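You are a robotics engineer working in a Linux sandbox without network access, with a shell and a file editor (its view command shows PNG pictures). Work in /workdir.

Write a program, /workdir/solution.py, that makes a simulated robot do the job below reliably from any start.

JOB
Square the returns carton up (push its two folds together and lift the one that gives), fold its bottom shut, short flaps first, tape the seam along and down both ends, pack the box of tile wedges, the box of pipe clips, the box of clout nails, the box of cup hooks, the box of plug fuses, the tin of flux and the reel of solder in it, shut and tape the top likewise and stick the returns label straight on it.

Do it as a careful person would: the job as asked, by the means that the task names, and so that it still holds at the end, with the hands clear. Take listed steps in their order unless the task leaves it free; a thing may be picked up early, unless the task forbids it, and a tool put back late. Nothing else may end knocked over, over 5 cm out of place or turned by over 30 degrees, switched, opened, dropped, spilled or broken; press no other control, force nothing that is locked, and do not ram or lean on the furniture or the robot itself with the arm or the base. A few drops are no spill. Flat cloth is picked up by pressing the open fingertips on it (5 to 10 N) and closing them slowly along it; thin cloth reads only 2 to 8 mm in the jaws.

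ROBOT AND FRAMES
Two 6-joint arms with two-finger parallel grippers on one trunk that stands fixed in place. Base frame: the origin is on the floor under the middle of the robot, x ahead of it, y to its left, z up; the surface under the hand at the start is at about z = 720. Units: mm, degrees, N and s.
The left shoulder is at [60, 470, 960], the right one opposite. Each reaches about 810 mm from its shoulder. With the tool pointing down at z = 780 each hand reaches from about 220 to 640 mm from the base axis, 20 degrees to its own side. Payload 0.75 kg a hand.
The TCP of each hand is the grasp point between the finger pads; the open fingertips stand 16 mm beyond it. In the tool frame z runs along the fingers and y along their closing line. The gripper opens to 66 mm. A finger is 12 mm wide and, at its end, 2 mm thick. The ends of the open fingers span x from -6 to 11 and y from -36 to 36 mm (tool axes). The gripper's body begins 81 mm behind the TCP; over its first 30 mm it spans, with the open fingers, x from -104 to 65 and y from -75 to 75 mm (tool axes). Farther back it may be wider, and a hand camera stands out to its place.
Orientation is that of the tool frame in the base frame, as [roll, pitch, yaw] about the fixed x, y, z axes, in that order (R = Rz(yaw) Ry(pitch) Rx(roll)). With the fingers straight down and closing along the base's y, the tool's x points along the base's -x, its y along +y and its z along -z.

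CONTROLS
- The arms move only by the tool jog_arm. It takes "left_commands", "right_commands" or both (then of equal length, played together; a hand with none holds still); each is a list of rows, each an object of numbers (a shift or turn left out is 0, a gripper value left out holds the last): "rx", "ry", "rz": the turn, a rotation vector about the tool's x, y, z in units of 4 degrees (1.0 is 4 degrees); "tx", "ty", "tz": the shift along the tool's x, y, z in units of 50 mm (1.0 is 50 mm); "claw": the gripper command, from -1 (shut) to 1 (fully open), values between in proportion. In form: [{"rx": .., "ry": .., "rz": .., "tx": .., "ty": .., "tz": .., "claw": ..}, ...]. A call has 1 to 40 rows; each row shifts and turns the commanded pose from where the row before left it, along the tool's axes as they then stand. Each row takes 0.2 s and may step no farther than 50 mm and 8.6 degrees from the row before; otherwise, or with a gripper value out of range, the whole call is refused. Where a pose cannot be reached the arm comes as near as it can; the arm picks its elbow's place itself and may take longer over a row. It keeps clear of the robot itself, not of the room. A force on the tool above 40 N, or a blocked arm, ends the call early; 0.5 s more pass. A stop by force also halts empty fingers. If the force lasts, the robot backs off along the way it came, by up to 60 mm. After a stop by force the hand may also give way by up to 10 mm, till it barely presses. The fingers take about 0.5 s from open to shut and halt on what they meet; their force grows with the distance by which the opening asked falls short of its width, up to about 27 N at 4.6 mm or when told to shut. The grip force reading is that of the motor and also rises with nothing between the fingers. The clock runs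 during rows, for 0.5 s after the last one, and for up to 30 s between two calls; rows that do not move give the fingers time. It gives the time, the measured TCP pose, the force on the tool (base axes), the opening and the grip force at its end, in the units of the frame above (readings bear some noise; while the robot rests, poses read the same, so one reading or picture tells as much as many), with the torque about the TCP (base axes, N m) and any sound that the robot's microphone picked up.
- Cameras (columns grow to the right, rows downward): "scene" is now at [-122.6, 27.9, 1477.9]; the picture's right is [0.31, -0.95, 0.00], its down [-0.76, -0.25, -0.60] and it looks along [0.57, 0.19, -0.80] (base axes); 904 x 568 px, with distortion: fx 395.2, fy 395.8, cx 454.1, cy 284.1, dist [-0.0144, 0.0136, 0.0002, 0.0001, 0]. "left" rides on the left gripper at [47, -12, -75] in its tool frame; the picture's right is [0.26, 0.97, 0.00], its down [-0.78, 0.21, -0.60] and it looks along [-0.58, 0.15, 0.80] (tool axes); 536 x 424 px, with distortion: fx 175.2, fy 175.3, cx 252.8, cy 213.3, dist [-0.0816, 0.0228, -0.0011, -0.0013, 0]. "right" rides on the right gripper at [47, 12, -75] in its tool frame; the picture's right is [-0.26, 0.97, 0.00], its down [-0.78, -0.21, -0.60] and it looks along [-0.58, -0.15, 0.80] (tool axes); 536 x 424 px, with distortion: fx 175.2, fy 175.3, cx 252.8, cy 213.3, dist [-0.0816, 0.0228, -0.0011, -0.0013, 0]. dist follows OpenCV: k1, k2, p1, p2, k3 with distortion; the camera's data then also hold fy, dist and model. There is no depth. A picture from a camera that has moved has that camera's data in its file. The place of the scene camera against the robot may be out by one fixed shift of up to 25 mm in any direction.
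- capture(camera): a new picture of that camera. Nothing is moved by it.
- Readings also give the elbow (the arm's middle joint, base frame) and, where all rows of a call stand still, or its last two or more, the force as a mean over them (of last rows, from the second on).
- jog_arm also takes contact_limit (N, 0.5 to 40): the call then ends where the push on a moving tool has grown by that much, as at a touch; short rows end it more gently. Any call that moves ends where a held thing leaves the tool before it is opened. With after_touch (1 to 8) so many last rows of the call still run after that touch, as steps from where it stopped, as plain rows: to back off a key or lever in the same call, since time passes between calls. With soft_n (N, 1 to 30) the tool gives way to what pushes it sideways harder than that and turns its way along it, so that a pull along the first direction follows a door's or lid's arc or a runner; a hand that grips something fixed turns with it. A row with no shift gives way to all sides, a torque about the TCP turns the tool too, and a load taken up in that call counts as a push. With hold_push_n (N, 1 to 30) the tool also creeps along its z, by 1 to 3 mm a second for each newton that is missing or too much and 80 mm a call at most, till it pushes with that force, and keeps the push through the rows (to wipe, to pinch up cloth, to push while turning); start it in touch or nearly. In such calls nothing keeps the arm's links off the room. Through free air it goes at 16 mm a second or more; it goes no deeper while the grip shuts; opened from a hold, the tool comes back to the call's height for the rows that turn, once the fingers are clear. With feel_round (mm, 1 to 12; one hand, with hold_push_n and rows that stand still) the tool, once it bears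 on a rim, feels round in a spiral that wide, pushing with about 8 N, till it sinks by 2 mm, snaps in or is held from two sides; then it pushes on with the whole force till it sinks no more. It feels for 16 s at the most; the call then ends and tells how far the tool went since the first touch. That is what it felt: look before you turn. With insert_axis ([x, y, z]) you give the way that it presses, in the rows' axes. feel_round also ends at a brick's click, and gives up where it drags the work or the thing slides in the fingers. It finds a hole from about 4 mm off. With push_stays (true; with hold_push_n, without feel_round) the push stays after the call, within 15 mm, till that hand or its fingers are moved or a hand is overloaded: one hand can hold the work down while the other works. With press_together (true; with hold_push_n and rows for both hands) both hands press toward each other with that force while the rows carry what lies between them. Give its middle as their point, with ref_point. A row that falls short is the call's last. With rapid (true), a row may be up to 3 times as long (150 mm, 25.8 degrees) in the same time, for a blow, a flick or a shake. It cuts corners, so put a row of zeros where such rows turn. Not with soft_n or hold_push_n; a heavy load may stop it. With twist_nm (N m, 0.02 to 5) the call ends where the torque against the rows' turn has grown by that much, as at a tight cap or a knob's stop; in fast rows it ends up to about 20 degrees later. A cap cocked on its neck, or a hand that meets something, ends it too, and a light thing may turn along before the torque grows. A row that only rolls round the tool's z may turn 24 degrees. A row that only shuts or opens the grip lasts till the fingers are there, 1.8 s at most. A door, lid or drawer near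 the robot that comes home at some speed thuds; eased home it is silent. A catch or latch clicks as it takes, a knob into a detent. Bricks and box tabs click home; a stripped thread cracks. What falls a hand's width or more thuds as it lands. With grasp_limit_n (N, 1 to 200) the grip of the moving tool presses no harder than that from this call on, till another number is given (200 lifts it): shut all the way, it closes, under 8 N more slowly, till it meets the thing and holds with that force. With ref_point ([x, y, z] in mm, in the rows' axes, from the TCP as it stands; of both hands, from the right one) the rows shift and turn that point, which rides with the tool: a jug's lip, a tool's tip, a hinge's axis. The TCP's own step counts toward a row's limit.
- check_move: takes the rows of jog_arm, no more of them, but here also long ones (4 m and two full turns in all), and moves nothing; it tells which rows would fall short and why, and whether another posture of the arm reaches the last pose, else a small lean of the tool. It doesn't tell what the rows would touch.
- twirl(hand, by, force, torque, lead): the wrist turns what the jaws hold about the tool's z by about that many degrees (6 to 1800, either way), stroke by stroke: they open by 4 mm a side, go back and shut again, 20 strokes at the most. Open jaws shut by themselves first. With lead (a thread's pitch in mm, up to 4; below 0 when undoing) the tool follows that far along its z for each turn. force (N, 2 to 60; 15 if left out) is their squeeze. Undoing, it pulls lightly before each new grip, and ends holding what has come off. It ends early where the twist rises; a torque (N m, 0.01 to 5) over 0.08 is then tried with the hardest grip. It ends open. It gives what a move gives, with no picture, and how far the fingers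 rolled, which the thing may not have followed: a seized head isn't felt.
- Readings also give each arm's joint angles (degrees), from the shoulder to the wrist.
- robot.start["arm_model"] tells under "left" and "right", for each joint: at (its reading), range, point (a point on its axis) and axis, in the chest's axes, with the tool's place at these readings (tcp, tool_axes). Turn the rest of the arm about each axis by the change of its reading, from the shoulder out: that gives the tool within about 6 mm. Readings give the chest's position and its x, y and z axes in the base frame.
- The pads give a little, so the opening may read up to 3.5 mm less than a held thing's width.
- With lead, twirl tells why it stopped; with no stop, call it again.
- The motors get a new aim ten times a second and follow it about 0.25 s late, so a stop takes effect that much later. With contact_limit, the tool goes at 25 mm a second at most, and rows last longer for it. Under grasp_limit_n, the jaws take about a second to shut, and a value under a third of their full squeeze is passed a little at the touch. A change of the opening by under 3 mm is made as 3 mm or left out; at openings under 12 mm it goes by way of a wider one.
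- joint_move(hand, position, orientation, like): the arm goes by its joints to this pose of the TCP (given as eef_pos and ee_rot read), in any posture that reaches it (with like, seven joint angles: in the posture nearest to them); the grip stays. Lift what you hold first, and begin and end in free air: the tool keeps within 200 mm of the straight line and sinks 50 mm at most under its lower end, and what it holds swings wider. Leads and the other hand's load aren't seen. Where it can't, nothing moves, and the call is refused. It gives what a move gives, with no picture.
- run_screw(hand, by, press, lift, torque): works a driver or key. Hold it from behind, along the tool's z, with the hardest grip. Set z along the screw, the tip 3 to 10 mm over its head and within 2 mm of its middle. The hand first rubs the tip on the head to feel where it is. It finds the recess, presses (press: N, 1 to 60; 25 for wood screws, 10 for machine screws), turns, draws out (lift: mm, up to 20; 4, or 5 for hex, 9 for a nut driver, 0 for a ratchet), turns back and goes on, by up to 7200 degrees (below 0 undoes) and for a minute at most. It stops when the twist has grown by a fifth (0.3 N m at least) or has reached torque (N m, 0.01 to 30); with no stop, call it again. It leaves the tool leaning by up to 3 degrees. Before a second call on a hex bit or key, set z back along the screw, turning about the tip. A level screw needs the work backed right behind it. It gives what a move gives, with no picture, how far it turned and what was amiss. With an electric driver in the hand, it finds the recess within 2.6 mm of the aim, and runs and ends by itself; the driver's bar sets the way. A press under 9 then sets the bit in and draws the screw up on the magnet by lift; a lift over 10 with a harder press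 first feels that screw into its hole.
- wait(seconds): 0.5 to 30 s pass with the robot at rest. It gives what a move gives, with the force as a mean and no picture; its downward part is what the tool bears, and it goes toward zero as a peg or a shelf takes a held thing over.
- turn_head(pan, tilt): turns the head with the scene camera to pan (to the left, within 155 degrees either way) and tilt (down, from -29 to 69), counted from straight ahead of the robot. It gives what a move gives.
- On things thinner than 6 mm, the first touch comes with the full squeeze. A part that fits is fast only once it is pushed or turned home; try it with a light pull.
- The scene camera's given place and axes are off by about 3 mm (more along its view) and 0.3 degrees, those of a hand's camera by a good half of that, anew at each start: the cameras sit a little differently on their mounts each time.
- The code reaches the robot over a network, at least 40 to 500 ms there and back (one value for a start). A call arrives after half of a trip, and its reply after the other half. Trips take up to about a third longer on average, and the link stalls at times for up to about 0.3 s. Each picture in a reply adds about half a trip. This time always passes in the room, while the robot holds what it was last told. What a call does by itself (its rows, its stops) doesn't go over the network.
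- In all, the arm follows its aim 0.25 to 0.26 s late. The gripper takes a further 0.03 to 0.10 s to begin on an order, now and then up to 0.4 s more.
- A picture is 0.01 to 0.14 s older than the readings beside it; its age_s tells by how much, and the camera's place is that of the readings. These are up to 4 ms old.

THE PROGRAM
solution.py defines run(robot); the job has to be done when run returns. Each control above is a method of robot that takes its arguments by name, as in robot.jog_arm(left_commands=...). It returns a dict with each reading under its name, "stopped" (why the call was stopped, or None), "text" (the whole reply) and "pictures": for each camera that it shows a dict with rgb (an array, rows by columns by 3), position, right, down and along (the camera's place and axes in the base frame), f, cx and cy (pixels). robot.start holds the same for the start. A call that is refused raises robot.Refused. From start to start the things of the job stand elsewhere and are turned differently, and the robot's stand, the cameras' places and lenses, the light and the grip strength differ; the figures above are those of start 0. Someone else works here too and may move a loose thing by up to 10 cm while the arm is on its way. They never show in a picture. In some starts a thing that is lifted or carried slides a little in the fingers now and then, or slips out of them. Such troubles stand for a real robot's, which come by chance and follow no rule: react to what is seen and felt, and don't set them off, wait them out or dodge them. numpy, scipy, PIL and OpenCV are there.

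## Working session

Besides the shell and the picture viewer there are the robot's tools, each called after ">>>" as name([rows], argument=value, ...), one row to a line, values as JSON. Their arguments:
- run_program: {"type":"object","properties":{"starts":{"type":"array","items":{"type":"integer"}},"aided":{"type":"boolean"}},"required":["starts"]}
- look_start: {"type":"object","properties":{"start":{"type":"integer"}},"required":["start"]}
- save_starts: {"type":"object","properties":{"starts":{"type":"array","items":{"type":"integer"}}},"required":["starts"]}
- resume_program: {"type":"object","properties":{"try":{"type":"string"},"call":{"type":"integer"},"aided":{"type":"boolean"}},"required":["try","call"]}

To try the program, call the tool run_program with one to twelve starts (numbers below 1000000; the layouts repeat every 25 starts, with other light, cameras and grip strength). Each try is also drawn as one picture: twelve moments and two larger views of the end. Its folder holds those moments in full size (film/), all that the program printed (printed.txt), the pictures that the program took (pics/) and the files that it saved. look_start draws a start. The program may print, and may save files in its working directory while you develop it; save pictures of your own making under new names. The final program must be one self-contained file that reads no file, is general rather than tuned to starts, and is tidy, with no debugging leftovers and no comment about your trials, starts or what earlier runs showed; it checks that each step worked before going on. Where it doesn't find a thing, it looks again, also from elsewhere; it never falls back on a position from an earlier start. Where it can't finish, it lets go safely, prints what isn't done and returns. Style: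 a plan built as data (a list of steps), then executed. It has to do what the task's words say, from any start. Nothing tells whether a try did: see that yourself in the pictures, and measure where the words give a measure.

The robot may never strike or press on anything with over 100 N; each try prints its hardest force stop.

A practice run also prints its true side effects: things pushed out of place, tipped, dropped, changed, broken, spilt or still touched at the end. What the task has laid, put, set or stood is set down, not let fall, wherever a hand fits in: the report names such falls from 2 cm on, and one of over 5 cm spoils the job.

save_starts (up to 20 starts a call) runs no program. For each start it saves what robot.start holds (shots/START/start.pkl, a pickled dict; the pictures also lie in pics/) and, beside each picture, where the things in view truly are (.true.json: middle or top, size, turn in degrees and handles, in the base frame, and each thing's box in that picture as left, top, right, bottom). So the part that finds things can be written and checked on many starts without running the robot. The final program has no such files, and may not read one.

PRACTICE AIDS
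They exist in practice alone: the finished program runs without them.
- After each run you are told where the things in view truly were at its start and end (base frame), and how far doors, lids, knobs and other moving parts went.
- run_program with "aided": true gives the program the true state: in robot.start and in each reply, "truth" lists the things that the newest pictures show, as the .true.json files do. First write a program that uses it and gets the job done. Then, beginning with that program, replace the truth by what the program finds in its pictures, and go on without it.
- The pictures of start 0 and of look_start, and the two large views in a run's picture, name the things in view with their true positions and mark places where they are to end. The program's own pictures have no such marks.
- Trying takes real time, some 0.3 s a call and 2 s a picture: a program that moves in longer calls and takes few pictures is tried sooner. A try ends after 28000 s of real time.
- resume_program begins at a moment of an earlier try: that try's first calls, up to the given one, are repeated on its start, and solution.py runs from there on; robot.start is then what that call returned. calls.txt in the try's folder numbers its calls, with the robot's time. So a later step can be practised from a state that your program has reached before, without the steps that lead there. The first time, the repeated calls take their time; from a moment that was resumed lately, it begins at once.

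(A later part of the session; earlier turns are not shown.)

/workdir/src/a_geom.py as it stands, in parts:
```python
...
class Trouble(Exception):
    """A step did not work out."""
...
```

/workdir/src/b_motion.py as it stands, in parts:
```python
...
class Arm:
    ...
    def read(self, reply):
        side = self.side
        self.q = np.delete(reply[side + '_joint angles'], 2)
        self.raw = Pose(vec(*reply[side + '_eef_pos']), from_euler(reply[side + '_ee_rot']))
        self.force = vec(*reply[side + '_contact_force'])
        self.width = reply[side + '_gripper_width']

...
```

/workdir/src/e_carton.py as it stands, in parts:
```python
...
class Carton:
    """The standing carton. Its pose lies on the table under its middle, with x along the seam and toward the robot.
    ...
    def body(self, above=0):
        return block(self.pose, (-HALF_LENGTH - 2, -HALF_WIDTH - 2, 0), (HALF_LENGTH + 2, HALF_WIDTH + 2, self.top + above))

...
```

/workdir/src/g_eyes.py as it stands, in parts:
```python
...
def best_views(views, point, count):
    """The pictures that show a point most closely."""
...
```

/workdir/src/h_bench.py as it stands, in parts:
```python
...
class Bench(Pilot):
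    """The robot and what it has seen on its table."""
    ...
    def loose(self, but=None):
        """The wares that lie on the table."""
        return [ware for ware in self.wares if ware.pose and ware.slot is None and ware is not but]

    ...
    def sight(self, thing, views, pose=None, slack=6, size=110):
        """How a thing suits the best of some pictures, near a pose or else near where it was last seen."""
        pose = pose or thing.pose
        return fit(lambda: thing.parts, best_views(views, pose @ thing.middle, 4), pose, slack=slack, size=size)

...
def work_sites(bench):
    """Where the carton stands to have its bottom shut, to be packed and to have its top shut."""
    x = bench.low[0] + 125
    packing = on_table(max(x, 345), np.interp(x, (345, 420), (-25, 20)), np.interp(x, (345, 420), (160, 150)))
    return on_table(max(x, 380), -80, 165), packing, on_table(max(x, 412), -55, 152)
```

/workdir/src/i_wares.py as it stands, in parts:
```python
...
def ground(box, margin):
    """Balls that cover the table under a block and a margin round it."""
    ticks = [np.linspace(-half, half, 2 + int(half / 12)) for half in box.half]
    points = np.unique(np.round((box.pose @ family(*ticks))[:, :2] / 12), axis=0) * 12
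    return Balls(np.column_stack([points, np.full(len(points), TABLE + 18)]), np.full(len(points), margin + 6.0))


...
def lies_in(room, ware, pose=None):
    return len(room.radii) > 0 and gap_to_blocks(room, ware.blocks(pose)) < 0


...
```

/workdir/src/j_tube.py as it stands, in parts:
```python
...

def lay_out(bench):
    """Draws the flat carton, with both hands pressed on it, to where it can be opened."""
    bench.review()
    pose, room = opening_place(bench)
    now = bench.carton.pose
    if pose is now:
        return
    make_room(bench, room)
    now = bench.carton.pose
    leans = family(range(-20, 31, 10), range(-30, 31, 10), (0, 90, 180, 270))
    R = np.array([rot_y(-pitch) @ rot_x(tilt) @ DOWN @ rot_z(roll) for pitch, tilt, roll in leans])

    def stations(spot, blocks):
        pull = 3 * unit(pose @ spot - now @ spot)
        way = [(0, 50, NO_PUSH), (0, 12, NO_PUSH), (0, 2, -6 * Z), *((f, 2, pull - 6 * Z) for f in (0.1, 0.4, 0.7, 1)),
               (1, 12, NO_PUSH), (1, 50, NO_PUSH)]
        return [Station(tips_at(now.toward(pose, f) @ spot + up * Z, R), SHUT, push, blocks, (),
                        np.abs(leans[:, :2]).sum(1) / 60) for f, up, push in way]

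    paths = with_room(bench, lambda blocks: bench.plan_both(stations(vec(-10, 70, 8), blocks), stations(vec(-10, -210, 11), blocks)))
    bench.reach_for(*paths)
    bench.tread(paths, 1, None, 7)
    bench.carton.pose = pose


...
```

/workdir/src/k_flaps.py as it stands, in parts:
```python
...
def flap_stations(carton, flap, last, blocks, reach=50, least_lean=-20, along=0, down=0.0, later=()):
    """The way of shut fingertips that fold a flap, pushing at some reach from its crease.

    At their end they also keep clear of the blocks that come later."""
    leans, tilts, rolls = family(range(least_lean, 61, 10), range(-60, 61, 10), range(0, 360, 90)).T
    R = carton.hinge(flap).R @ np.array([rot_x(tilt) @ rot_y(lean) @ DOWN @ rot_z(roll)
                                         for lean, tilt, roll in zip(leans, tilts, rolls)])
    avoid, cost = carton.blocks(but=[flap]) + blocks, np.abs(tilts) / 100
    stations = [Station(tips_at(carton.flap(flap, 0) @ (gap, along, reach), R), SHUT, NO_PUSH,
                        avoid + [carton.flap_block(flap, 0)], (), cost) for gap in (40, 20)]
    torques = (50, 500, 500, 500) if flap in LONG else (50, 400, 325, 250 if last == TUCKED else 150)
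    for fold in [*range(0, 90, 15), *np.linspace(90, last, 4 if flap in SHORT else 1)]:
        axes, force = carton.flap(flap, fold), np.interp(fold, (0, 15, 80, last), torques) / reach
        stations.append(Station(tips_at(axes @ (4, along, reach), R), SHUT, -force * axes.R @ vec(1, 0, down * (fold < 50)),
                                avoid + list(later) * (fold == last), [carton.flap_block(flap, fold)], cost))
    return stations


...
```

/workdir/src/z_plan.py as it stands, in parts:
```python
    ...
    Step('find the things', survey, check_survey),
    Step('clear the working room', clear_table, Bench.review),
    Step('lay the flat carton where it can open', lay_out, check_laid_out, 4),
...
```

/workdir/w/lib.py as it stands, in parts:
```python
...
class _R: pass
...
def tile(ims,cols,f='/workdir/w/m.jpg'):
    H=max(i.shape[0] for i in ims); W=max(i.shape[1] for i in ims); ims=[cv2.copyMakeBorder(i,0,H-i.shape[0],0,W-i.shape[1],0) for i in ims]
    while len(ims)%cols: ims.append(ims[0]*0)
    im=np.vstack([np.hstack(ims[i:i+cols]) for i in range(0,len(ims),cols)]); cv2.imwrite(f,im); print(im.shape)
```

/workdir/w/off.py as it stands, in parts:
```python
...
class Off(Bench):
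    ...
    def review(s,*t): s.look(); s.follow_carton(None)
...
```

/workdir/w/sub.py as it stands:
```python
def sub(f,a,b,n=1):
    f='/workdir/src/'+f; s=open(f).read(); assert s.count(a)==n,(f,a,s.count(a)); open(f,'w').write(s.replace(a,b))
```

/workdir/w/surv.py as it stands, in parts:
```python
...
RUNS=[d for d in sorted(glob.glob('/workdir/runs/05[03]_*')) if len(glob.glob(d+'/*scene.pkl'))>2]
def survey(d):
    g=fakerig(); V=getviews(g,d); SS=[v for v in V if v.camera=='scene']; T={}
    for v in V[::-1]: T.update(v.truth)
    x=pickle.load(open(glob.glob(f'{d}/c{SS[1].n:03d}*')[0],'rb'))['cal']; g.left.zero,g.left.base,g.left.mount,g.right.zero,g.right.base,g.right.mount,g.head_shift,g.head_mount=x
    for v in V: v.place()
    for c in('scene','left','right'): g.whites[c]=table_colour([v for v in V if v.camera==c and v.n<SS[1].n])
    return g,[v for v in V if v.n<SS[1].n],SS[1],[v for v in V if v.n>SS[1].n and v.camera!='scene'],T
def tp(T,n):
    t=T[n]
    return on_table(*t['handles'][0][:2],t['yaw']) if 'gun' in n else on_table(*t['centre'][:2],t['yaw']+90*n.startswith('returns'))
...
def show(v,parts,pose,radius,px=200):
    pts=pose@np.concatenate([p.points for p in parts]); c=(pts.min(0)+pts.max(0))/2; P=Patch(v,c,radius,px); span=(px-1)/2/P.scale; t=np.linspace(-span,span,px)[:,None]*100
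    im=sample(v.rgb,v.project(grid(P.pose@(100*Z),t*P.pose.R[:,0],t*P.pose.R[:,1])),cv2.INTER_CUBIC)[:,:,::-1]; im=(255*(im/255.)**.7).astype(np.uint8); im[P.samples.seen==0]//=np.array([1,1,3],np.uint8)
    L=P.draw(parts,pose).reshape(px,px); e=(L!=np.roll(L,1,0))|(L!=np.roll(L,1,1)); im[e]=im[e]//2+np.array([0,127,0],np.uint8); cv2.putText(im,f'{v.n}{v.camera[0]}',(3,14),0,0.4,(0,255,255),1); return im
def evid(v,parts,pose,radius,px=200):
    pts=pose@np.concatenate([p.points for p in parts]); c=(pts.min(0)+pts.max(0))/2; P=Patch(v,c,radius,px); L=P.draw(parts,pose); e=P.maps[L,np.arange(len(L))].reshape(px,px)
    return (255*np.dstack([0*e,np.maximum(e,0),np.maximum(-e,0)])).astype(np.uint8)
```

```bash
cd /workdir; cat src/l_tape.py src/m_label.py; cat w/off.py; cat w/b.sh; ls w
```

```text
# ---------------------------------------------------------------- taping

def gun_grip(lean):
    """The tool in the gun's axes. Lifted, the gun sinks till its handle bears on the hand."""
    return tips_at((60, 0, 7), rot_y(-lean) @ DOWN)


ROLLER, GUN_HOLD = vec(235.3, -33.5, GUN_LIFT), gun_grip(36)
GUN_BALLS = np.array([[u, 0, 0, 17] for u in range(-50, 80, 20)]
                     + [[133 + 29 * c, 25 + 29 * s, 0, 25] for c, s in map(cos_sin, range(0, 360, 30))]
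                     + [[u, v, w, 12] for u, v in ((190, -15), (205, -15), (235, -33)) for w in (-17, 0, 17)], float)
GUN_LOAD = Load(np.column_stack([GUN_HOLD.local(GUN_BALLS[:, :3] + GUN_LIFT * Z), GUN_BALLS[:, 3]]), 4.5,
                GUN_HOLD.local((130, 10, GUN_LIFT)), GUN_HOLD.local(ROLLER), GUN_HOLD.R.T @ Z)
# The knots of the tape's way at which the roller has met the far wall, has left it, holds the flaps and meets the near wall.
ON_FAR_WALL, ON_TOP, HOLDING, ON_NEAR_WALL = 3, 10, 15, 35


def roller_station(carton, blocks, x, z, slopes, push=(0, 0), like=None, sway=(0,)):
    """The gun with its roller on the seam's line, z above the top, and its nose down by one of some slopes."""
    slopes, rolls, yaws = family(slopes, sway, sway).T
    R = np.array([rot_z(yaw) @ rot_x(roll) @ rot_y(-slope) @ frame(Y, x=-X) for slope, roll, yaw in zip(slopes, rolls, yaws)])
    cost = (np.abs(rolls) + np.abs(yaws)) / 6 + (np.abs(slopes - like) / 20 if like else 0)
    return Station(carton.pose @ Pose(vec(x, 0, carton.top + z) - R @ ROLLER, R) @ GUN_HOLD, SHUT,
                   carton.pose.R @ vec(push[0], 0, push[1]), blocks, [carton.body()], cost)


def tape_stations(carton, blocks, depth):
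    """Up the far wall from a depth, along the top, down the near wall, and there the blade tipped into the tape."""
    at, steep, flat = partial(roller_station, carton, blocks), range(80, 96, 5), range(22, 39, 4)
    way = [at(-136 - gap, -depth, steep, (force, 0), 88) for gap, force in ((25, 0), (8, 0), (0, 6))]
    way += [at(-136, -down, steep, (6, 0), 85) for down in (30, 15, 5)]
    way += [at(-124 - 12 * c, 12 * s, range(70, 91, 5), (3 * c, -3 * s), 80) for c, s in map(cos_sin, (0, 30, 60, 90))]
    way += [at(x, 12, range(22, 86, 4), (0, -7), sway=range(-8, 9, 4)) for x in range(-114, 115, 12)]
    way += [at(x, z, flat, push, 28) for x, z, push in (
        (130, 12, (2, -5)), (148, 10, (3, -1)), (150, -5, (2, -2)), (140, -15, (0, -2)), (137, -20, (-7, -2)),
        (137, -32, (-7, -2)), (137, -depth, (-7, -2)))]
    for slope in (42, 50, 56, 61):
        c, s = cos_sin(slope)
        way.append(at(125 + max(12, 24.5 * s - 11 * c), -depth, (slope,), (-5, 0)))
    return way + [at(x, z, (58,)) for x, z in ((145, -depth), (172, -depth), (175, 40))]


def straddle_stations(carton, blocks):
    """The open left jaws press both long flaps shut at the near end."""
    leans, yaws, rolls = family(range(30, 61, 10), range(-30, 1, 10), (0, 180)).T
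    R = carton.pose.R @ np.array([rot_z(yaw) @ rot_y(lean) @ DOWN @ rot_z(roll) for lean, yaw, roll in zip(leans, yaws, rolls)])
    return [Station(tips_at(carton.pose @ (95, 0, carton.top + up), R), OPEN, -force * Z, blocks, carton.walls(), np.abs(yaws) / 60)
            for up, force in ((80, 0), (44, 2), (20, 14), (3, 14))]


def steady_stations(carton, blocks):
    """The shut left fingertips hold the carton down beside the seam."""
    leans, yaws, rolls = family((30, 45, 60), range(-120, -29, 30), (0, 180)).T
    R = carton.pose.R @ np.array([rot_z(yaw) @ rot_y(lean) @ DOWN @ rot_z(roll) for lean, yaw, roll in zip(leans, yaws, rolls)])
    return [Station(tips_at(carton.pose @ (-20, -68, carton.top + up), R), SHUT, -force * Z, blocks, carton.walls(),
                    np.abs(leans - 50) / 40 + np.abs(yaws + 90) / 60) for up, force in ((40, 0), (8, 0), (3, 14))]


def take_gun(bench):
    gun, arm = bench.gun, bench.right

    def path(stay):
        return bench.plan('right', [Station(stack([(gun.pose @ gun_grip(34)).shifted(up * Z)]), 50, NO_PUSH, bench.things(gun))
                                    for up in (70, 30, 0)], stay=stay)

    bench.reach_for(path(False))
    bench.check_from_hand(gun, 'right')
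    down = path(True)
    bench.tread([down], 0, None, 12)
    bench.grip(right=SHUT)
    if not 16 < arm.width < 27:
        raise Trouble('the grip has missed the tape gun')
    arm.load, arm.held = GUN_LOAD, Held(gun, bench.gun_home @ GUN_HOLD, bench.gun_home, arm.width)
    gun.pose = None
    bench.follow(12, right=slack(down.knots[::-1]))


def felt(bench, knots, axis):
    """The right hand's further knots, shifted by how far along an axis the roller has met the carton from where it should."""
    arm = bench.right
    miss = (arm.pose @ GUN_LOAD.point - arm.goal @ GUN_LOAD.point) @ axis
    return moved('right', knots, 0.8 * np.clip(miss, -10, 10) * axis)


def tape(bench):
    carton = bench.carton
    bench.review(bench.gun)
    seam, blocks = carton.pose.R[:, 0], bench.things(bench.gun)
    stations = tape_stations(carton, blocks, 56 if carton.top == BOTTOM_UP else 43)
    run = bench.plan('right', stations, turn=11, beside=[None], load=GUN_LOAD)
    first, second = (bench.swept('right', knots, GUN_LOAD) for knots in (run.knots[:HOLDING], run.knots[HOLDING - 1:]))
    press = bench.plan('left', straddle_stations(carton, blocks), beside=[None, None, None, first])
    steady = bench.plan('left', steady_stations(carton, blocks), beside=[second])
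    folds = dict(carton.folds)
    bench.reach_for(press)
    bench.tread([press], 1, None, 8)
    carton.folds.update(dict.fromkeys(LONG, 90))
    try:
        take_gun(bench)
        bench.reach_for(run)
        bench.heard = ''
        bench.tread([run], 1, ON_FAR_WALL, 5, 3)
        bench.follow(5, 3, right=felt(bench, run.knots[ON_FAR_WALL:ON_TOP], seam) + run.knots[ON_TOP:HOLDING])
        if 'rip' not in bench.heard:
            raise Trouble('the tape has not caught on the carton')
    except Trouble:
        carton.folds = folds
        raise
    knots = felt(bench, run.knots[HOLDING:], Z)
    for way in (bench.left.goal, bench.left.goal.shifted(40 * Z),
                Way(bench.left.goal.shifted(carton.pose.R @ (30, -70, 50)), SHUT)):
        bench.move(left=way)
    bench.reach_for(steady)
    bench.tread([steady], 1, None, 8)
    bench.follow(6, 3, right=knots[:ON_NEAR_WALL - HOLDING])
    bench.follow(5, 3, right=felt(bench, knots[ON_NEAR_WALL - HOLDING:], seam))
    bench.retreat(steady)
    bench.rest('left')
    put_back(bench, 'right')


def tape_cover(view, origin, along, across):
    """The share of a line on the carton along which the picture is more orange than to both sides of it."""
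    def tint(offsets):
        samples = Samples(view, origin + along[:, None] + np.array(offsets)[:, None] * across)
        return np.median(samples.red - samples.blue, 1)

    return np.mean(tint(range(-12, 13, 4)) > np.maximum(tint(range(-66, -37, 4)), tint(range(38, 67, 4))) + 0.1)


def check_tape(bench):
    carton, view = bench.carton, bench.look()
    bench.follow_carton(view, shaped=True)
    if min(carton.folds[flap] for flap in LONG) < 75:
        raise Trouble('the flaps are not held shut')
    carton.folds.update(dict.fromkeys(LONG, 90))
    seam, across = carton.pose.R[:, 0], carton.pose.R[:, 1]
    if tape_cover(view, carton.pose @ (0, 0, carton.top), np.arange(-108, 109, 6)[:, None] * seam, across) < 0.8:
        raise Trouble('the tape does not cover the seam')


def gun_misplaced(bench):
    gun = bench.gun
    return norm(gun.pose @ gun.middle - bench.gun_home @ gun.middle) > 28 or gun.pose.angle_to(bench.gun_home) > 16


def settle_gun(bench):
    """Sets the gun in its place once more if it has come to lie off it."""
    bench.find_again(bench.gun, bench.look())
    if gun_misplaced(bench):
        take_gun(bench)
        put_back(bench, 'right')


def check_gun(bench):
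    bench.find_again(bench.gun, bench.look())
    if gun_misplaced(bench):
        raise Trouble('the tape gun is not back in its place')


# ---------------------------------------------------------------- the label

LABEL_ROW = 44.0
LABEL_LOAD = Load(np.column_stack([family((-28, 0, 28), (-15, 15), (40, 75, 105)), np.full(18, 12)]), 0.05, TIP * Z, TIP * Z, None)
STUCK_LABEL = [Part('card', plate(134, 80, 0)), Part(None, plate(122, 82, 0)), Part('pale', plate(112, 74, 0)),
               Part(None, plate(96, 60, 0))]


def pinch_station(pose, point, tilt, opening, avoid=(), touch=()):
    """Jaws that close upward and point along a pose's x, down by a tilt; either finger may be on top."""
    R = np.array([frame(rot_y(tilt) @ X, x=s * Y) for s in (1, -1)])
    return Station(pose @ tips_at(point, R), opening, NO_PUSH, avoid, touch)


def peel_stations(bench):
    """In at the label's free end, and up and back with it."""
    pose, blocks = bench.label.pose.shifted((LABEL_LIFT + 4) * Z), bench.obstacles(bench.label)
    way = [(-100, 55, 24), (-97, 0, 24), (-67, 0, 24), (-43, 0, 24), (-43, 10, SHUT), (-43, 25, SHUT), (-53, 50, SHUT),
           (-63, 90, SHUT), (-93, 120, SHUT)]
    return [pinch_station(pose, (x, 0, z), 28, opening, blocks) for x, z, opening in way]


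def laying_stations(carton):
    """The label's hanging end touches down first; the rest is swung down after it, and the jaws draw off."""
    pose = carton.pose @ Pose(vec(0, LABEL_ROW, carton.top), rot_z(180))
    way = [(-27, 90, 20, SHUT), (-27, 60, 20, SHUT)]
    way += [(57 - 98 * cos_sin(angle)[0], 3 + 98 * cos_sin(angle)[1], tilt, SHUT)
            for angle, tilt in ((30, 20), (22, 20), (15, 22), (8, 25), (2, 28))]
    way += [(-41, 10, 28, 12), (-55, 10, 28, 12), (-75, 14, 28, 12), (-85, 40, 28, 12)]
    return [pinch_station(pose, (x, 0, z), tilt, opening, (), [carton.body()]) for x, z, tilt, opening in way]


def stick_label(bench):
    arm = bench.right
    bench.review(bench.label)
    lay = laying_stations(bench.carton)
    if arm.load is not LABEL_LOAD:
        pick = [(bench.rate('right', peel_stations(bench)) + bench.rate('right', lay)).argmin()]
        bench.reach_for(bench.plan('right', picked(peel_stations(bench), pick)))
        bench.check_from_hand(bench.label, 'right')
        peel = bench.plan('right', picked(peel_stations(bench), pick), stay=True)
        bench.tread([peel], 0, 2, 12)
        bench.tread([peel], 2, 4, 6)
        bench.grip(right=SHUT)
        bench.tread([peel], 4, None, 5)
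        arm.load = LABEL_LOAD
        arm.label_side = pick
    path = bench.plan('right', picked(lay, arm.label_side), load=NO_LOAD)
    bench.reach_for(path)
    arm.load = NO_LOAD
    bench.tread([path], 1, 7, 5)
    bench.grip(right=12)
    bench.tread([path], 7, None, 5)


def stuck_label(bench):
    """How a label on the carton's top suits a picture."""
    carton, view = bench.carton, bench.look()
    bench.follow_carton(view)
    spots = [carton.pose @ Pose(vec(x, LABEL_ROW - 4, carton.top), np.eye(3)) for x in (0, -30, 30)]
    return max((fit(lambda: STUCK_LABEL, [view], spot, slack=8) for spot in spots), key=lambda f: f.quality)


def check_label(bench):
    if stuck_label(bench).quality < 0:
        raise Trouble('no label shows on the carton')


def press_label(bench):
    """Dabs the label down; wiping would drag the carton."""
    label, carton = stuck_label(bench).pose, bench.carton
    R = np.array([carton.pose.R @ rot_z(yaw) @ rot_y(lean) @ DOWN for yaw, lean in family(range(0, 360, 30), (0, 10, 20))])
    spots = [(-44, 20), (-44, -20), (-8, -20), (-8, 20), (22, 20), (22, -20), (46, -20), (46, 20)]
    way = [(*spots[0], 45, 0)] + [(*spot, up, force) for spot in spots for up, force in ((14, 0), (2, 6), (14, 0))]
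    path = bench.plan('right', [Station(tips_at(label @ (x, y, up), R), SHUT, -force * Z, (), [carton.body()])
                                for x, y, up, force in way + [(*spots[-1], 45, 0)]])
    bench.reach_for(path)
    bench.tread([path], 1, None, 6)


def check_label_straight(bench):
    seen = stuck_label(bench)
    if seen.quality < 0 or abs(wrap(yaw_of(seen.pose) - yaw_of(bench.carton.pose), 180)) > 8:
        raise Trouble('the label does not lie straight on the carton')
# offline run of the whole plan on a kinematic robot with perfect (noisy) sight: off.py STARTS [noise] [last step]
import sys,time,traceback,builtins
exec(open('/workdir/w/lay.py').read().split("if __name__")[0])
S7=pickle.load(open('/workdir/shots/7/start.pkl','rb'))
LAY=pickle.load(open('/workdir/w/layouts.pk','rb'))
class Fake:
    class Refused(Exception): pass
    start=S7
class Off(Bench):
    def call(s,control,**k): s.calls+=1; s.heard+='rip snap'; return {'stopped':None}
    def play(s,knots,tries=3):
        s.calls+=1; s.rows+=len(next(iter(knots.values()))); s.heard+='rip'
        for side,run in knots.items():
            a=s.arms[side]; a.trail+=[k.q for k in run]; a.q=a.aim=a.order=run[-1].q; a.push=run[-1].push
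            for k in run:
                if k.opening is not None: a.opening=k.opening
    def pin(s,side): s.arms[side].exact=True
    def grip(s,**k):
        for side,o in k.items():
            a=s.arms[side]; a.opening=a.width=o; tip=a.goal@(TIP*Z)
            if o==0:
                for w in s.loose():
                    if norm(w.pose.p-tip)<30: a.width=w.size[1]-2
                if s.gun.pose and norm(s.gun.pose@(60,0,7)-tip)<10: a.width=22
    def capture(s,c): s.pics+=1
    def review(s,*t): s.look(); s.follow_carton(None)
    def follow_carton(s,v,shaped=False):
        c=s.carton
        if getattr(c,'seen',None) is not c.pose:
            if hasattr(c,'seen') or not isinstance(c,Tube): c.pose=c.pose@slid(*(s.rng.uniform(-1,1,3)*s.noise*(1,1,.35)))
            c.seen=c.pose
    def check_from_hand(s,t,side): s.pics+=1
    def find(s,t,v): return False
    def find_again(s,t,v): pass
    def plan(s,side,st,**k):
        p=Bench.plan(s,side,st,**k); s.last=p; return p
    def reach_for(s,*ps):
        s.worst=max(s.worst,*(p.cost for p in ps)); Bench.reach_for(s,*ps)
def survey_(b):
    L=LAY[b.start]; b.carton=Tube(on_table(*L['carton']),2); b.gun.pose=on_table(*L['gun']); b.label.pose=on_table(*L['label'])
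    for w in b.wares: w.pose=on_table(*L[w.name])
    take_stock(b)
def tape_cover(*a): return 1
def stuck_label(b): b.look(); return Fit(b.carton.pose@Pose(vec(0,40,105),np.eye(3)),(),1,1)
_convey,_drag=convey,drag
def convey(b,w,g,r):
    b.ev+=f"{'p' if r<len(g.give) else 'T'}{b.wares.index(w)}{g.side[0]}{g.cost:.1f} "; _convey(b,w,g,r)
def drag(b,w,room):
    p=w.pose; r=_drag(b,w,room)
    if w.pose is not p: b.ev+=f'D{b.wares.index(w)} '
    return r
def one(start,noise=0,last=99,verbose=False):
    b=Off(Fake); b.start=start; b.calls=b.rows=b.pics=0; b.noise=noise; b.rng=np.random.default_rng(start+100*int(noise)); b.ev=''; t=time.process_time(); b.hist=[]
    for i,st in enumerate(PLAN[:last+1]):
        b.worst=0; p0=b.carton and b.carton.pose
        try:
            (survey_ if i==0 else st.act)(b)
            if st.act is square: b.look(); b.follow_carton(None)
            elif i: st.check(b)
        except Trouble as e:
            b.ev+=f'FAIL[{i} {st.words}: {e}]'
            if verbose: traceback.print_exc()
            break
        if st.act is lay_out and b.carton.pose is not p0: b.ev+='K(%d,%d,%d) '%(*(b.carton.pose.p-p0.p)[:2],yaw_of(b.carton.pose)-yaw_of(p0))
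        if b.worst>2.5 and 'pack' not in st.words: b.ev+=f'!{i}:{b.worst:.1f} '
        b.hist.append([w.pose for w in b.wares])
    print(start,b.ev,f'| {b.rows*.2+b.calls*.6:.0f}s {b.pics}pics cpu{time.process_time()-t:.0f}',flush=True); return b
if __name__=='__main__':
    starts=eval(sys.argv[1]); starts=[starts] if isinstance(starts,int) else list(starts); a=[float(sys.argv[2]) if len(sys.argv)>2 else 0,int(sys.argv[3]) if len(sys.argv)>3 else 99]
    if len(starts)==1: one(starts[0],*a,True)
    else:
        import multiprocessing as mp
        def job(s):
            try: one(s,*a)
            except Exception: print(s,traceback.format_exc()[-600:])
        with mp.Pool(2) as P: P.map(job,starts,1)
#!/bin/bash
# b.sh EXP [RUN CALL] : build a dev solution.py
cd /workdir
python3 - "$@" <<'P'
import sys,pickle,base64,glob
res=''
if len(sys.argv)>2:
    d=sorted(glob.glob(f'runs/{int(sys.argv[2]):03d}_*'))[-1]; f=open(d+'/rec.pk','rb'); st=None
    while True:
        try: r=pickle.load(f)
        except EOFError: break
        if r['n']<=int(sys.argv[3]): st=r
    assert st['n']==int(sys.argv[3]),st['n']
    res=base64.b64encode(pickle.dumps(st)).decode()
open('solution.py','w').write(''.join(open(f).read() for f in sorted(glob.glob('src/[a-z]_*.py')))+f'\nRESUME={res!r}\n'+open('src/dev.py').read()+open(f'src/{sys.argv[1]}.py').read())
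P
python3 w/dry2.py
all0.jpg
all18.jpg
all9.jpg
b.sh
ba.py
boxfit.py
caldesign.py
caldesign2.py
caltest.py
cloud.pk
cm.py
col.py
dry
dry.py
dry2.py
ends.py
feat.py
jfit.py
kp.py
lay.py
layouts.pk
lg.sh
lib.py
m.jpg
m.png
m1.jpg
mklay.py
mont.py
off.py
s1.txt
s2.txt
sag.py
sag2.py
sites.py
sites2.py
sites3.py
slots.py
sub.py
surv.py
t1.py
t2.py
t3.py
t4.py
t5.py
t6.py
trail.py
vis.py
z.py
```

```bash
cd /workdir; cat w/sub.py; cat w/lay.py | head -30; cat w/dry2.py; cat w/lg.sh; cat w/z.py; cat w/lib.py
```

```text
def sub(f,a,b,n=1):
    f='/workdir/src/'+f; s=open(f).read(); assert s.count(a)==n,(f,a,s.count(a)); open(f,'w').write(s.replace(a,b))
exec(open('/workdir/w/lib.py').read())
import json
def truth(s):
    T={}
    for c in('left','right','scene'):
        for t in json.load(open(f'/workdir/shots/{s}/pics/000_{c}.true.json'))['things']: T[t['name']]=t
    return T
if __name__=='__main__':
  ims=[]; k=0.25
  for s in range(25):
    T=truth(s); im=np.full((int(700*k),int(1100*k),3),255,np.uint8)
    px=lambda P:np.round(np.column_stack([(500-P[:,1])*k,(800-P[:,0])*k])).astype(np.int32)
    def rect(c,yaw,x0,x1,y0,y1,col): cv2.fillPoly(im,[px(Pose(vec(*c),rot_z(yaw))@[(x0,y0,0),(x1,y0,0),(x1,y1,0),(x0,y1,0)])],col)
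    for x in(175,400,600): cv2.polylines(im,[px(np.array([[x,550],[x,-700]]))],0,(220,220,220))
    for y in(200,0,-200,-400): cv2.polylines(im,[px(np.array([[100,y],[800,y]]))],0,(220,220,220) if y else (150,150,150))
    for n,t in T.items():
        if n=='returns carton': rect(t['centre'],t['yaw'],-120,290,-135,135,(90,150,200))
    for n,t in T.items():
        if n.split()[0] in('box','tin','reel'): a,b=t['size'][:2]; rect(t['centre'],t['yaw'],-a/2,a/2,-b/2,b/2,(200,60,0))
        if n=='returns label': rect(t['centre'],t['yaw'],-60,60,-57,80,(60,60,60))
        if 'gun' in n: rect(t['handles'][0],t['yaw'],-60,240,-15,15,(0,0,220)); rect(t['handles'][0],t['yaw'],80,200,-40,79,(0,0,220))
    for y in(470,-470): cv2.circle(im,tuple(px(np.array([[60,y]]))[0]),int(590*k),(0,160,0))
    cv2.putText(im,str(s),(2,14),0,0.5,(0,0,0),1); cv2.rectangle(im,(0,0),(im.shape[1]-1,im.shape[0]-1),0); ims.append(im)
  cv2.imwrite('/workdir/w/m.png',np.vstack([np.hstack(ims[i:i+5]) for i in range(0,25,5)]))
# dry run against a perfect kinematic robot
import os,pickle,numpy as np,base64
os.makedirs('/workdir/w/dry',exist_ok=True); src=open('/workdir/solution.py').read(); os.chdir('/workdir/w/dry')
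if os.path.exists('rec.pk'): os.remove('rec.pk')
G={'__name__':'sol'}; exec(src,G); g=type('g',(),G)
S=pickle.load(open('/workdir/shots/7/start.pkl','rb'))
class Fake:
    class Refused(Exception): pass
    def __init__(s):
        s.start=S; s.st={k:v for k,v in S.items() if k!='pictures'}
        s.P={h:G['Pose'](np.array(S[h+'_eef_pos']),G['from_euler'](S[h+'_ee_rot'])) for h in('left','right')}
        if G['RESUME']:
            st=pickle.loads(base64.b64decode(G['RESUME'])); s.st=dict(st['last']); s.P={h:G['Pose'](*st['arms'][h]['sent'][1]) for h in s.P}
        s.st={k:v for k,v in s.st.items() if 'out of reach' not in k}
    def put(s,h,P,like=None):
        q0=np.delete(like or s.st[h+'_joint angles'],2); q=min(G['postures'](h,P),key=lambda x:np.abs(x-q0).sum())
        s.P[h]=P; s.st=dict(s.st,**{h+'_eef_pos':list(P.p),h+'_ee_rot':G['to_euler'](P.R),h+'_joint angles':list(np.insert(q,2,0))},stopped=None,text='')
    def jog_arm(s,**k):
        for h in('left','right'):
            for r in k.get(h+'_commands') or []:
                t=50*np.array([r.get(a,0) for a in('tx','ty','tz')]); v=4*np.array([r.get(a,0) for a in('rx','ry','rz')]); s.put(h,s.P[h]@G['Pose'](t,G['from_rotvec'](v)))
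        return s.st
    def joint_move(s,hand,position,orientation,like=None): s.put(hand,G['Pose'](np.array(position),G['from_euler'](orientation)),like); return s.st
    def capture(s,camera): return {'pictures':{camera:{}},'truth':[]}
    def __getattr__(s,n): return lambda **k:s.st
G['run'](Fake()); t=open('log.txt').read()
print('\n'.join(t.split('\n')[-16:]) if 'Traceback' in t or 'File' in t or 'TROUBLE' in t else 'dry ok')
#!/bin/bash
R=$(ls -dt /workdir/runs/* | head -1); [ -n "$1" ] && R=$(ls -d /workdir/runs/$(printf %03d $1)_* | tail -1)
sed -E 's/ (bbf|btf|fbf|ftf|lbf|ltf|rbf|rtf)=-?[01]\b//g; s/ w0//g; s/ r[01] / /g; s/ t0//; s/  +/ /g' $R/log.txt | cut -c1-${W:-200}; tail -3 $R/printed.txt | cut -c1-300
# z.py RUN cols px width point|gun pats... : upright zoomed views -> w/m.jpg
exec(open('/workdir/w/lib.py').read())
def zoom(v,P,width,px,g=0.7):
    d=unit(P-v.pose.p); r=unit(np.cross(d,Z)); dn=np.cross(d,r); a=np.linspace(-width/2,width/2,px)[:,None]
    im=sample(v.rgb,v.project(grid(P,a*r,a*dn)),cv2.INTER_CUBIC)[:,:,::-1]; im=(255*(im/255.)**g).astype(np.uint8).copy()
    cv2.putText(im,f'{v.n}{v.camera[0]}',(3,14),0,0.5,(0,255,255),1); return im
if __name__=='__main__':
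    run,cols,px,width,pt=int(sys.argv[1]),int(sys.argv[2]),int(sys.argv[3]),float(sys.argv[4]),sys.argv[5]; rig=fakerig(); ims=[]
    for pat in sys.argv[6:]:
        for v in getviews(rig,run,'%03d_*'%int(pat) if pat.isdigit() else pat):
            if pt.startswith('gun'):
                P=rig.right.true_pose(v.joints['right'])@tips_at((60,0,-22),rot_y(-32)@DOWN).inverse()@(225,-24,0)
            elif pt in SIDES: P=rig.arms[pt].true_pose(v.joints[pt])@(0,0,16)
            else: P=vec(*map(float,pt.split(',')))
            ims.append(zoom(v,P,width,px))
    tile(ims,cols)
import glob,pickle,sys,os
for f in sorted(glob.glob('/workdir/src/[a-z]_*.py')): exec(open(f).read())
np.set_printoptions(linewidth=200,suppress=True,precision=2)
def rundir(run): return run if isinstance(run,str) else sorted(glob.glob(f'/workdir/runs/{int(run):03d}_*'))[-1]
def recs(run):
    f=open(rundir(run)+'/rec.pk','rb')
    while True:
        try: yield pickle.load(f)
        except EOFError: return
class _R: pass
def fakerig(start=None):
    r=_R(); r.start=start or pickle.load(open('/workdir/shots/7/start.pkl','rb')); return Rig(r)
def getview(rig,f):
    x=pickle.load(open(f,'rb'))
    for a in rig.arms.values(): a.read(x['read'])
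    if 'cal' in x and not getattr(rig,'own',0): rig.left.zero,rig.left.base,rig.left.mount,rig.right.zero,rig.right.base,rig.right.mount,rig.head_shift,rig.head_mount=x['cal']
    v=View(rig,f[:-4].split('_')[-1],x['pic']); v.truth={t['name']:t for t in x['truth'] or []}; v.n=int(os.path.basename(f)[1:].split('_')[0]); v.read=x['read']; return v
def getviews(rig,run,pat='*'): return [getview(rig,f) for f in sorted(glob.glob(f'{rundir(run)}/c{pat}.pkl'))]
def tile(ims,cols,f='/workdir/w/m.jpg'):
    H=max(i.shape[0] for i in ims); W=max(i.shape[1] for i in ims); ims=[cv2.copyMakeBorder(i,0,H-i.shape[0],0,W-i.shape[1],0) for i in ims]
    while len(ims)%cols: ims.append(ims[0]*0)
    im=np.vstack([np.hstack(ims[i:i+cols]) for i in range(0,len(ims),cols)]); cv2.imwrite(f,im); print(im.shape)
```

```bash
cd /workdir; python3 - <<'P'
exec(open('/workdir/w/sub.py').read())
sub('src/z_plan.py',"clear_table, Bench.review)","clear_table, check_cleared)")
sub('src/j_tube.py','''def lay_out(bench):''','''def check_cleared(bench):
    bench.review()
    if any(lies_in(bench.reserved, ware) for ware in bench.loose()) and False:
        raise Trouble('a ware still lies where the carton is to stand')


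def lay_out(bench):''')
P
time python3 w/off.py 7
```

```text
Traceback (most recent call last):
  File "<stdin>", line 2, in <module>
  File "<string>", line 2, in sub
FileNotFoundError: [Errno 2] No such file or directory: '/workdir/src/src/z_plan.py'
Traceback (most recent call last):
  File "/workdir/w/off.py", line 70, in <module>
    if len(starts)==1: one(starts[0],*a,True)
                       ~~~^^^^^^^^^^^^^^^^^^^
  File "/workdir/w/off.py", line 59, in one
    elif i: st.check(b)
            ~~~~~~~~^^^
  File "<string>", line 132, in review
  File "<string>", line 110, in sight
  File "<string>", line 167, in best_views
  File "<string>", line 164, in detail
AttributeError: 'NoneType' object has no attribute 'pose'

real	0m5.323s
user	0m5.016s
sys	0m0.458s
```

```bash
cd /workdir; python3 - <<'P'
exec(open('/workdir/w/sub.py').read())
sub('z_plan.py',"clear_table, Bench.review)","clear_table, check_cleared)")
sub('j_tube.py','''def lay_out(bench):''','''def check_cleared(bench):
    bench.review()
    if any(lies_in(ground(Carton(site, UPRIGHT).body(), 5), ware) for site in work_sites(bench)[:2] for ware in bench.loose()):
        raise Trouble('a ware still lies where the carton is to stand')


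def lay_out(bench):''')
P
time python3 w/off.py 7
```

```text
Traceback (most recent call last):
  File "/workdir/w/off.py", line 70, in <module>
    if len(starts)==1: one(starts[0],*a,True)
                       ~~~^^^^^^^^^^^^^^^^^^^
  File "/workdir/w/off.py", line 57, in one
    (survey_ if i==0 else st.act)(b)
    ~~~~~~~~~~~~~~~~~~~~~~~~~~~~~^^^
  File "<string>", line 51, in fold_bottom
  File "<string>", line 37, in fold_pair
  File "<string>", line 202, in with_room
  File "<string>", line 37, in <lambda>
  File "<string>", line 38, in <genexpr>
  File "<string>", line 23, in flap_stations
TypeError: can't multiply sequence by non-int of type 'numpy.bool'

real	0m5.257s
user	0m6.323s
sys	0m0.413s
```

```bash
cd /workdir; sed -i "s|exec(open(f).read())|exec(compile(open(f).read(),f,'exec'))|" w/lib.py; python3 - <<'P'
exec(open('/workdir/w/sub.py').read())
sub('k_flaps.py',"avoid + list(later) * (fold == last),","[*avoid, *(later if fold == last else ())],")
P
time python3 w/off.py 7
```

```text
7 T1l1.8 T4r3.3 !6:2.8 p0l2.9 p1l3.4 p2l2.5 T3l2.1 p3l2.3 p4r3.0 p5l3.3 p6l2.4 !17:2.8  | 723s 56pics cpu33
real	0m25.405s
user	0m32.755s
sys	0m1.341s
```

```bash
cd /workdir; export OMP_NUM_THREADS=1 OPENBLAS_NUM_THREADS=1; time python3 w/off.py "range(25)" 2>&1 | sort -n
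```

```text
0 T4l3.1 K(30,0,-11) p0l3.0 p1l3.3 p2l2.3 p3l2.7 p4l2.9 p5l1.9 p6l2.5 !17:2.7 FAIL[18 stick the label on: the right hand finds no room at [ 598. -213.  807.]] | 653s 46pics cpu23
1 T2r3.1 T5l1.9 K(0,75,0) !6:2.9 D0 p0l3.1 p1l4.0 p2r2.1 p3l2.4 p4l3.1 p5l2.1 p6l2.4 !17:2.9  | 738s 55pics cpu26
2 T4l1.7 K(0,15,11) !6:2.7 p0l2.7 p1l4.7 p2l2.4 p3l2.8 p4l2.6 p5l2.0 p6l2.4 !17:2.7  | 700s 52pics cpu22
3 T0l1.3 T1l1.9 T1l1.7 T1l1.7 T1l1.7 T1l1.7 T1l1.7 T1l1.7 T1l1.7 T1l1.7 T1l1.7 T1l1.7 T1l1.7 T1l1.7 T1l1.7 T1l1.7 FAIL[1 clear the working room: a ware cannot be moved out of the way] | 254s 32pics cpu19
4 T0l1.4 T2l2.0 T4l5.1 FAIL[1 clear the working room: a ware cannot be moved out of the way] | 57s 6pics cpu8
5 T1l1.6 T4l2.2 !6:2.8 D0 p0l3.5 p1l3.0 p2l2.3 p3l2.6 p4l2.9 p5l2.0 p6l2.6 !17:2.8  | 708s 55pics cpu23
6 T5l1.3 K(15,0,-6) D0 p0l3.2 p1l3.7 p2l2.4 p3l2.6 p4l2.8 p5l1.9 p6l2.5 !17:2.7  | 706s 53pics cpu23
7 T1l1.8 T4r3.3 !6:2.8 p0l2.9 p1l3.4 p2l2.5 T3l2.1 p3l2.3 p4r3.0 p5l3.3 p6l2.4 !17:2.8  | 723s 56pics cpu23
8 T4r2.1 T5l2.4 T6r2.6 p0l3.0 p1l3.4 p2l2.3 p3l2.8 p4r2.7 p5l2.1 p6r2.1 !17:2.7  | 725s 56pics cpu24
9 K(0,0,4) p0l3.0 p1l4.2 p2l2.7 p3l2.7 p4l2.9 p5l2.8 p6l2.4 !17:2.7  | 690s 50pics cpu20
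10 T1l1.5 T4l3.4 T6r2.3 !6:2.8 p0l3.2 p1l3.0 p2l2.3 p3l2.6 p4l2.8 p5l2.1 p6r2.0 !17:2.8  | 720s 56pics cpu25
11 p0l3.1 p1l4.5 T2l3.3 p2l1.9 p3l2.6 p4l2.9 p5l2.0 p6l2.5 !17:2.7  | 689s 52pics cpu20
12 T0l1.6 T1l1.9 T3l2.0 T3l1.7 T3l1.7 T3l1.7 T3l1.7 T3l1.7 T3l1.7 T3l1.7 T3l1.7 T3l1.7 T3l1.7 T3l1.7 T3l1.7 T3l1.7 FAIL[1 clear the working room: a ware cannot be moved out of the way] | 245s 32pics cpu19
13 T0l1.5 !6:2.9 p0l2.5 p1l3.3 D2 p2l2.8 p3l3.0 p4l2.9 p5l2.1 p6r3.3 !17:2.9  | 701s 53pics cpu23
14 T2l1.3 K(15,0,-1) p0l3.1 FAIL[9 pack the box of pipe clips: no hand can bring the box of pipe clips into the carton] | 313s 21pics cpu12
15 T1l2.4 T4l2.1 K(0,0,-3) !6:3.1 p0l3.0 p1l2.7 p2l2.0 p3l2.6 p4l3.0 p5l2.7 p6r3.5 !17:3.1  | 728s 54pics cpu21
16 T0l1.8 D4 FAIL[6 tape the bottom: the right hand cannot reach [ 561. -447.  740.]] | 163s 14pics cpu9
17 T2l1.4 p0l2.8 p1l3.3 p2l1.9 p3l2.8 p4l3.6 p5l2.2 p6l3.0 !17:2.7  | 679s 52pics cpu20
18 T5l2.8 p0l2.8 p1l3.7 p2l2.0 p3l2.3 p4l2.9 p5l2.0 p6l2.3 !17:2.7  | 682s 52pics cpu20
19 T2l2.2 T3l2.2 T4l2.2 D1 FAIL[1 clear the working room: a ware cannot be moved out of the way] | 80s 7pics cpu10
20 K(15,0,0) p0l3.0 p1l3.3 p2l2.0 p3l2.7 p4l3.0 p5l2.2 p6l2.9 !17:2.7  | 685s 50pics cpu21
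21 T6l1.0 K(30,45,-9) !6:3.0 p0l2.9 p1l3.8 p2l2.6 p3l2.8 p4l3.4 p5l2.2 p6l2.5 !17:3.0  | 699s 52pics cpu23
22 T1l1.8 T0l4.4 p0l2.6 p1l3.1 p2l2.0 p3l2.8 p4l2.9 p5l1.9 p6l2.9 !17:2.7  | 697s 54pics cpu22
23 T2l1.7 K(0,45,0) p0l3.1 p1l4.1 p2l2.0 p3l2.6 p4l3.0 p5l2.0 p6l5.0 !17:2.7  | 707s 52pics cpu21
24 T0l3.4 T2l2.3 FAIL[1 clear the working room: a ware cannot be moved out of the way] | 41s 4pics cpu5
real	4m16.070s
user	7m45.307s
sys	0m16.393s
```

```bash
cd /workdir; cat w/t6.py; cat w/surv.py; cat w/mklay.py; ls runs | tail -20
```

```text
exec(open('/workdir/w/surv.py').read())
for d in RUNS:
    g,C,S,H,T=survey(d); r=_R(); r.start=g.robot.start; b=Bench(r); out=[]
    for th in(b.gun,b.label):
        P=tp(T,'red tape gun' if th is b.gun else 'returns label')
        for vs in([S],[S]+[v for v in C if v.camera=='right'],best_views([v for v in H if v.camera=='right'],P@th.middle,1)):
            f=b.sight(th,vs,P); pts=f.pose@np.concatenate([p.points for p in th.parts]); c=(pts.min(0)+pts.max(0))/2
            e,s,t=sum(Patch(v,c,200,150).judge(th.parts,f.pose) for v in best_views(vs,c,4)); out.append(f"{err(f,P)} q{f.quality:.2f} {np.round(e/(s+1),1).tolist()}")
    print(d[-7:],*out,sep=' | ')
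    print('      wares scene',*['%.2f/%.1f'%(f.quality,f.seen) for w in b.wares for f in[b.sight(w,[S],tp(T,w.name))]],' hover',*['%.2f'%f.quality for w in b.wares for P in[tp(T,w.name)] for f in[b.sight(w,best_views([v for v in H if v.camera=='left'],P.p,1),P,size=150)]],'carton %.2f'%fit(tube_parts,[S],tp(T,'returns carton'),(2,),size=260).quality)
exec(open('/workdir/w/lib.py').read())
import time
GOODS={'box of tile wedges':box_parts((75,50,36),'yellow'),'box of pipe clips':box_parts((75,48,34),'blue'),'box of clout nails':box_parts((70,45,32),'orange'),'box of cup hooks':box_parts((70,45,28),'green'),'box of plug fuses':box_parts((60,40,22),'purple'),'tin of flux':tin_parts((52,52,34),'red'),'reel of solder':reel_parts((52,52,28),'dark')}
RUNS=[d for d in sorted(glob.glob('/workdir/runs/05[03]_*')) if len(glob.glob(d+'/*scene.pkl'))>2]
def survey(d):
    g=fakerig(); V=getviews(g,d); SS=[v for v in V if v.camera=='scene']; T={}
    for v in V[::-1]: T.update(v.truth)
    x=pickle.load(open(glob.glob(f'{d}/c{SS[1].n:03d}*')[0],'rb'))['cal']; g.left.zero,g.left.base,g.left.mount,g.right.zero,g.right.base,g.right.mount,g.head_shift,g.head_mount=x
    for v in V: v.place()
    for c in('scene','left','right'): g.whites[c]=table_colour([v for v in V if v.camera==c and v.n<SS[1].n])
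    return g,[v for v in V if v.n<SS[1].n],SS[1],[v for v in V if v.n>SS[1].n and v.camera!='scene'],T
def tp(T,n):
    t=T[n]
    return on_table(*t['handles'][0][:2],t['yaw']) if 'gun' in n else on_table(*t['centre'][:2],t['yaw']+90*n.startswith('returns'))
def err(F,P,per=180): return '%d,%d,%d'%(*np.round(F.pose.p-P.p)[:2],round(wrap(yaw_of(F.pose)-yaw_of(P),per)))
def show(v,parts,pose,radius,px=200):
    pts=pose@np.concatenate([p.points for p in parts]); c=(pts.min(0)+pts.max(0))/2; P=Patch(v,c,radius,px); span=(px-1)/2/P.scale; t=np.linspace(-span,span,px)[:,None]*100
    im=sample(v.rgb,v.project(grid(P.pose@(100*Z),t*P.pose.R[:,0],t*P.pose.R[:,1])),cv2.INTER_CUBIC)[:,:,::-1]; im=(255*(im/255.)**.7).astype(np.uint8); im[P.samples.seen==0]//=np.array([1,1,3],np.uint8)
    L=P.draw(parts,pose).reshape(px,px); e=(L!=np.roll(L,1,0))|(L!=np.roll(L,1,1)); im[e]=im[e]//2+np.array([0,127,0],np.uint8); cv2.putText(im,f'{v.n}{v.camera[0]}',(3,14),0,0.4,(0,255,255),1); return im
def evid(v,parts,pose,radius,px=200):
    pts=pose@np.concatenate([p.points for p in parts]); c=(pts.min(0)+pts.max(0))/2; P=Patch(v,c,radius,px); L=P.draw(parts,pose); e=P.maps[L,np.arange(len(L))].reshape(px,px)
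    return (255*np.dstack([0*e,np.maximum(e,0),np.maximum(-e,0)])).astype(np.uint8)
exec(open('/workdir/w/lay.py').read().split("if __name__")[0])
out={}
for s in range(25):
    T=truth(s); S=pickle.load(open(f'/workdir/shots/{s}/start.pkl','rb')); r=_R(); r.start=S; b=Bench(r); V=[View(b,c,S['pictures'][c]) for c in('scene','right')]
    for v in V: b.whites[v.camera]=table_colour([v])
    t=T.get('returns carton front bottom flap')
    if t: yaw=heading(t['axis'])-90; p=vec(*t['pivot'])+rot_z(yaw)@(51,0,0)
    else: p,yaw=T['returns carton']['centre'],T['returns carton']['yaw']+90
    L={'carton':(p[0],p[1],yaw)}
    for w in b.wares: L[w.name]=(*T[w.name]['centre'][:2],T[w.name]['yaw'])
    t=T['returns label']; L['label']=(*t['centre'][:2],t['yaw']+90)
    f=max((b.sight(b.gun,V[:1],P,size=80) for P in search(GUN_PARTS,V[:1],*b.gun.area,b.gun.yaws,5)),key=lambda f:f.quality+f.seen)
    k=b.sight(b.label,V[:1],on_table(*L['label'])); d=(on_table(*L['label']).p-k.pose.p)*(k.seen>.5)
    L['gun']=(*(f.pose.p+d)[:2],yaw_of(f.pose))
    g=glob.glob(f'/workdir/runs/05[03]_start{s}/c*scene.pkl')
    tr=[t for x in sorted(g) for t in pickle.load(open(x,'rb'))['truth'] if 'gun' in t['name']]
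    if s>20: print(s,np.round(L['carton']),np.round(L['gun']),'q%.2f s%.2f'%(f.quality,f.seen),tr and (tr[0]['handles'][0],tr[0]['yaw']),np.round(L['label']))
    if tr: L['gun']=(*tr[0]['handles'][0][:2],tr[0]['yaw'])
    elif f.seen<.3: L['gun']=(L['carton'][0]-25,-460,5)
    out[s]=L
pickle.dump(out,open('/workdir/w/layouts.pk','wb'))
043_start7
044_start7
045_start7
046_start7
047_start7
048_start7
049_start7
050_start0
050_start19
051_start19
052_start19
053_start12
053_start16
053_start18
053_start19
053_start21
053_start23
053_start3
053_start30
054_start18
```

```bash
cd /workdir; cat > w/t7.py <<'P'
exec(open('/workdir/w/surv.py').read())
ims=[]
for d in RUNS[:6]:
    g,C,S,H,T=survey(d); r=_R(); r.start=g.robot.start; b=Bench(r)
    for th,n,rad in((b.gun,'red tape gun',190),(b.label,'returns label',130)):
        P=tp(T,n)
        for v in(S,best_views([v for v in H if v.camera=='right'],P@th.middle,1)[0]):
            f=b.sight(th,[v],P); ims.append(show(v,th.parts,f.pose,rad,160)); ims.append(evid(v,th.parts,f.pose,rad,160))
tile(ims,8)
P
python3 w/t7.py
```

```text
(960, 1280, 3)
```

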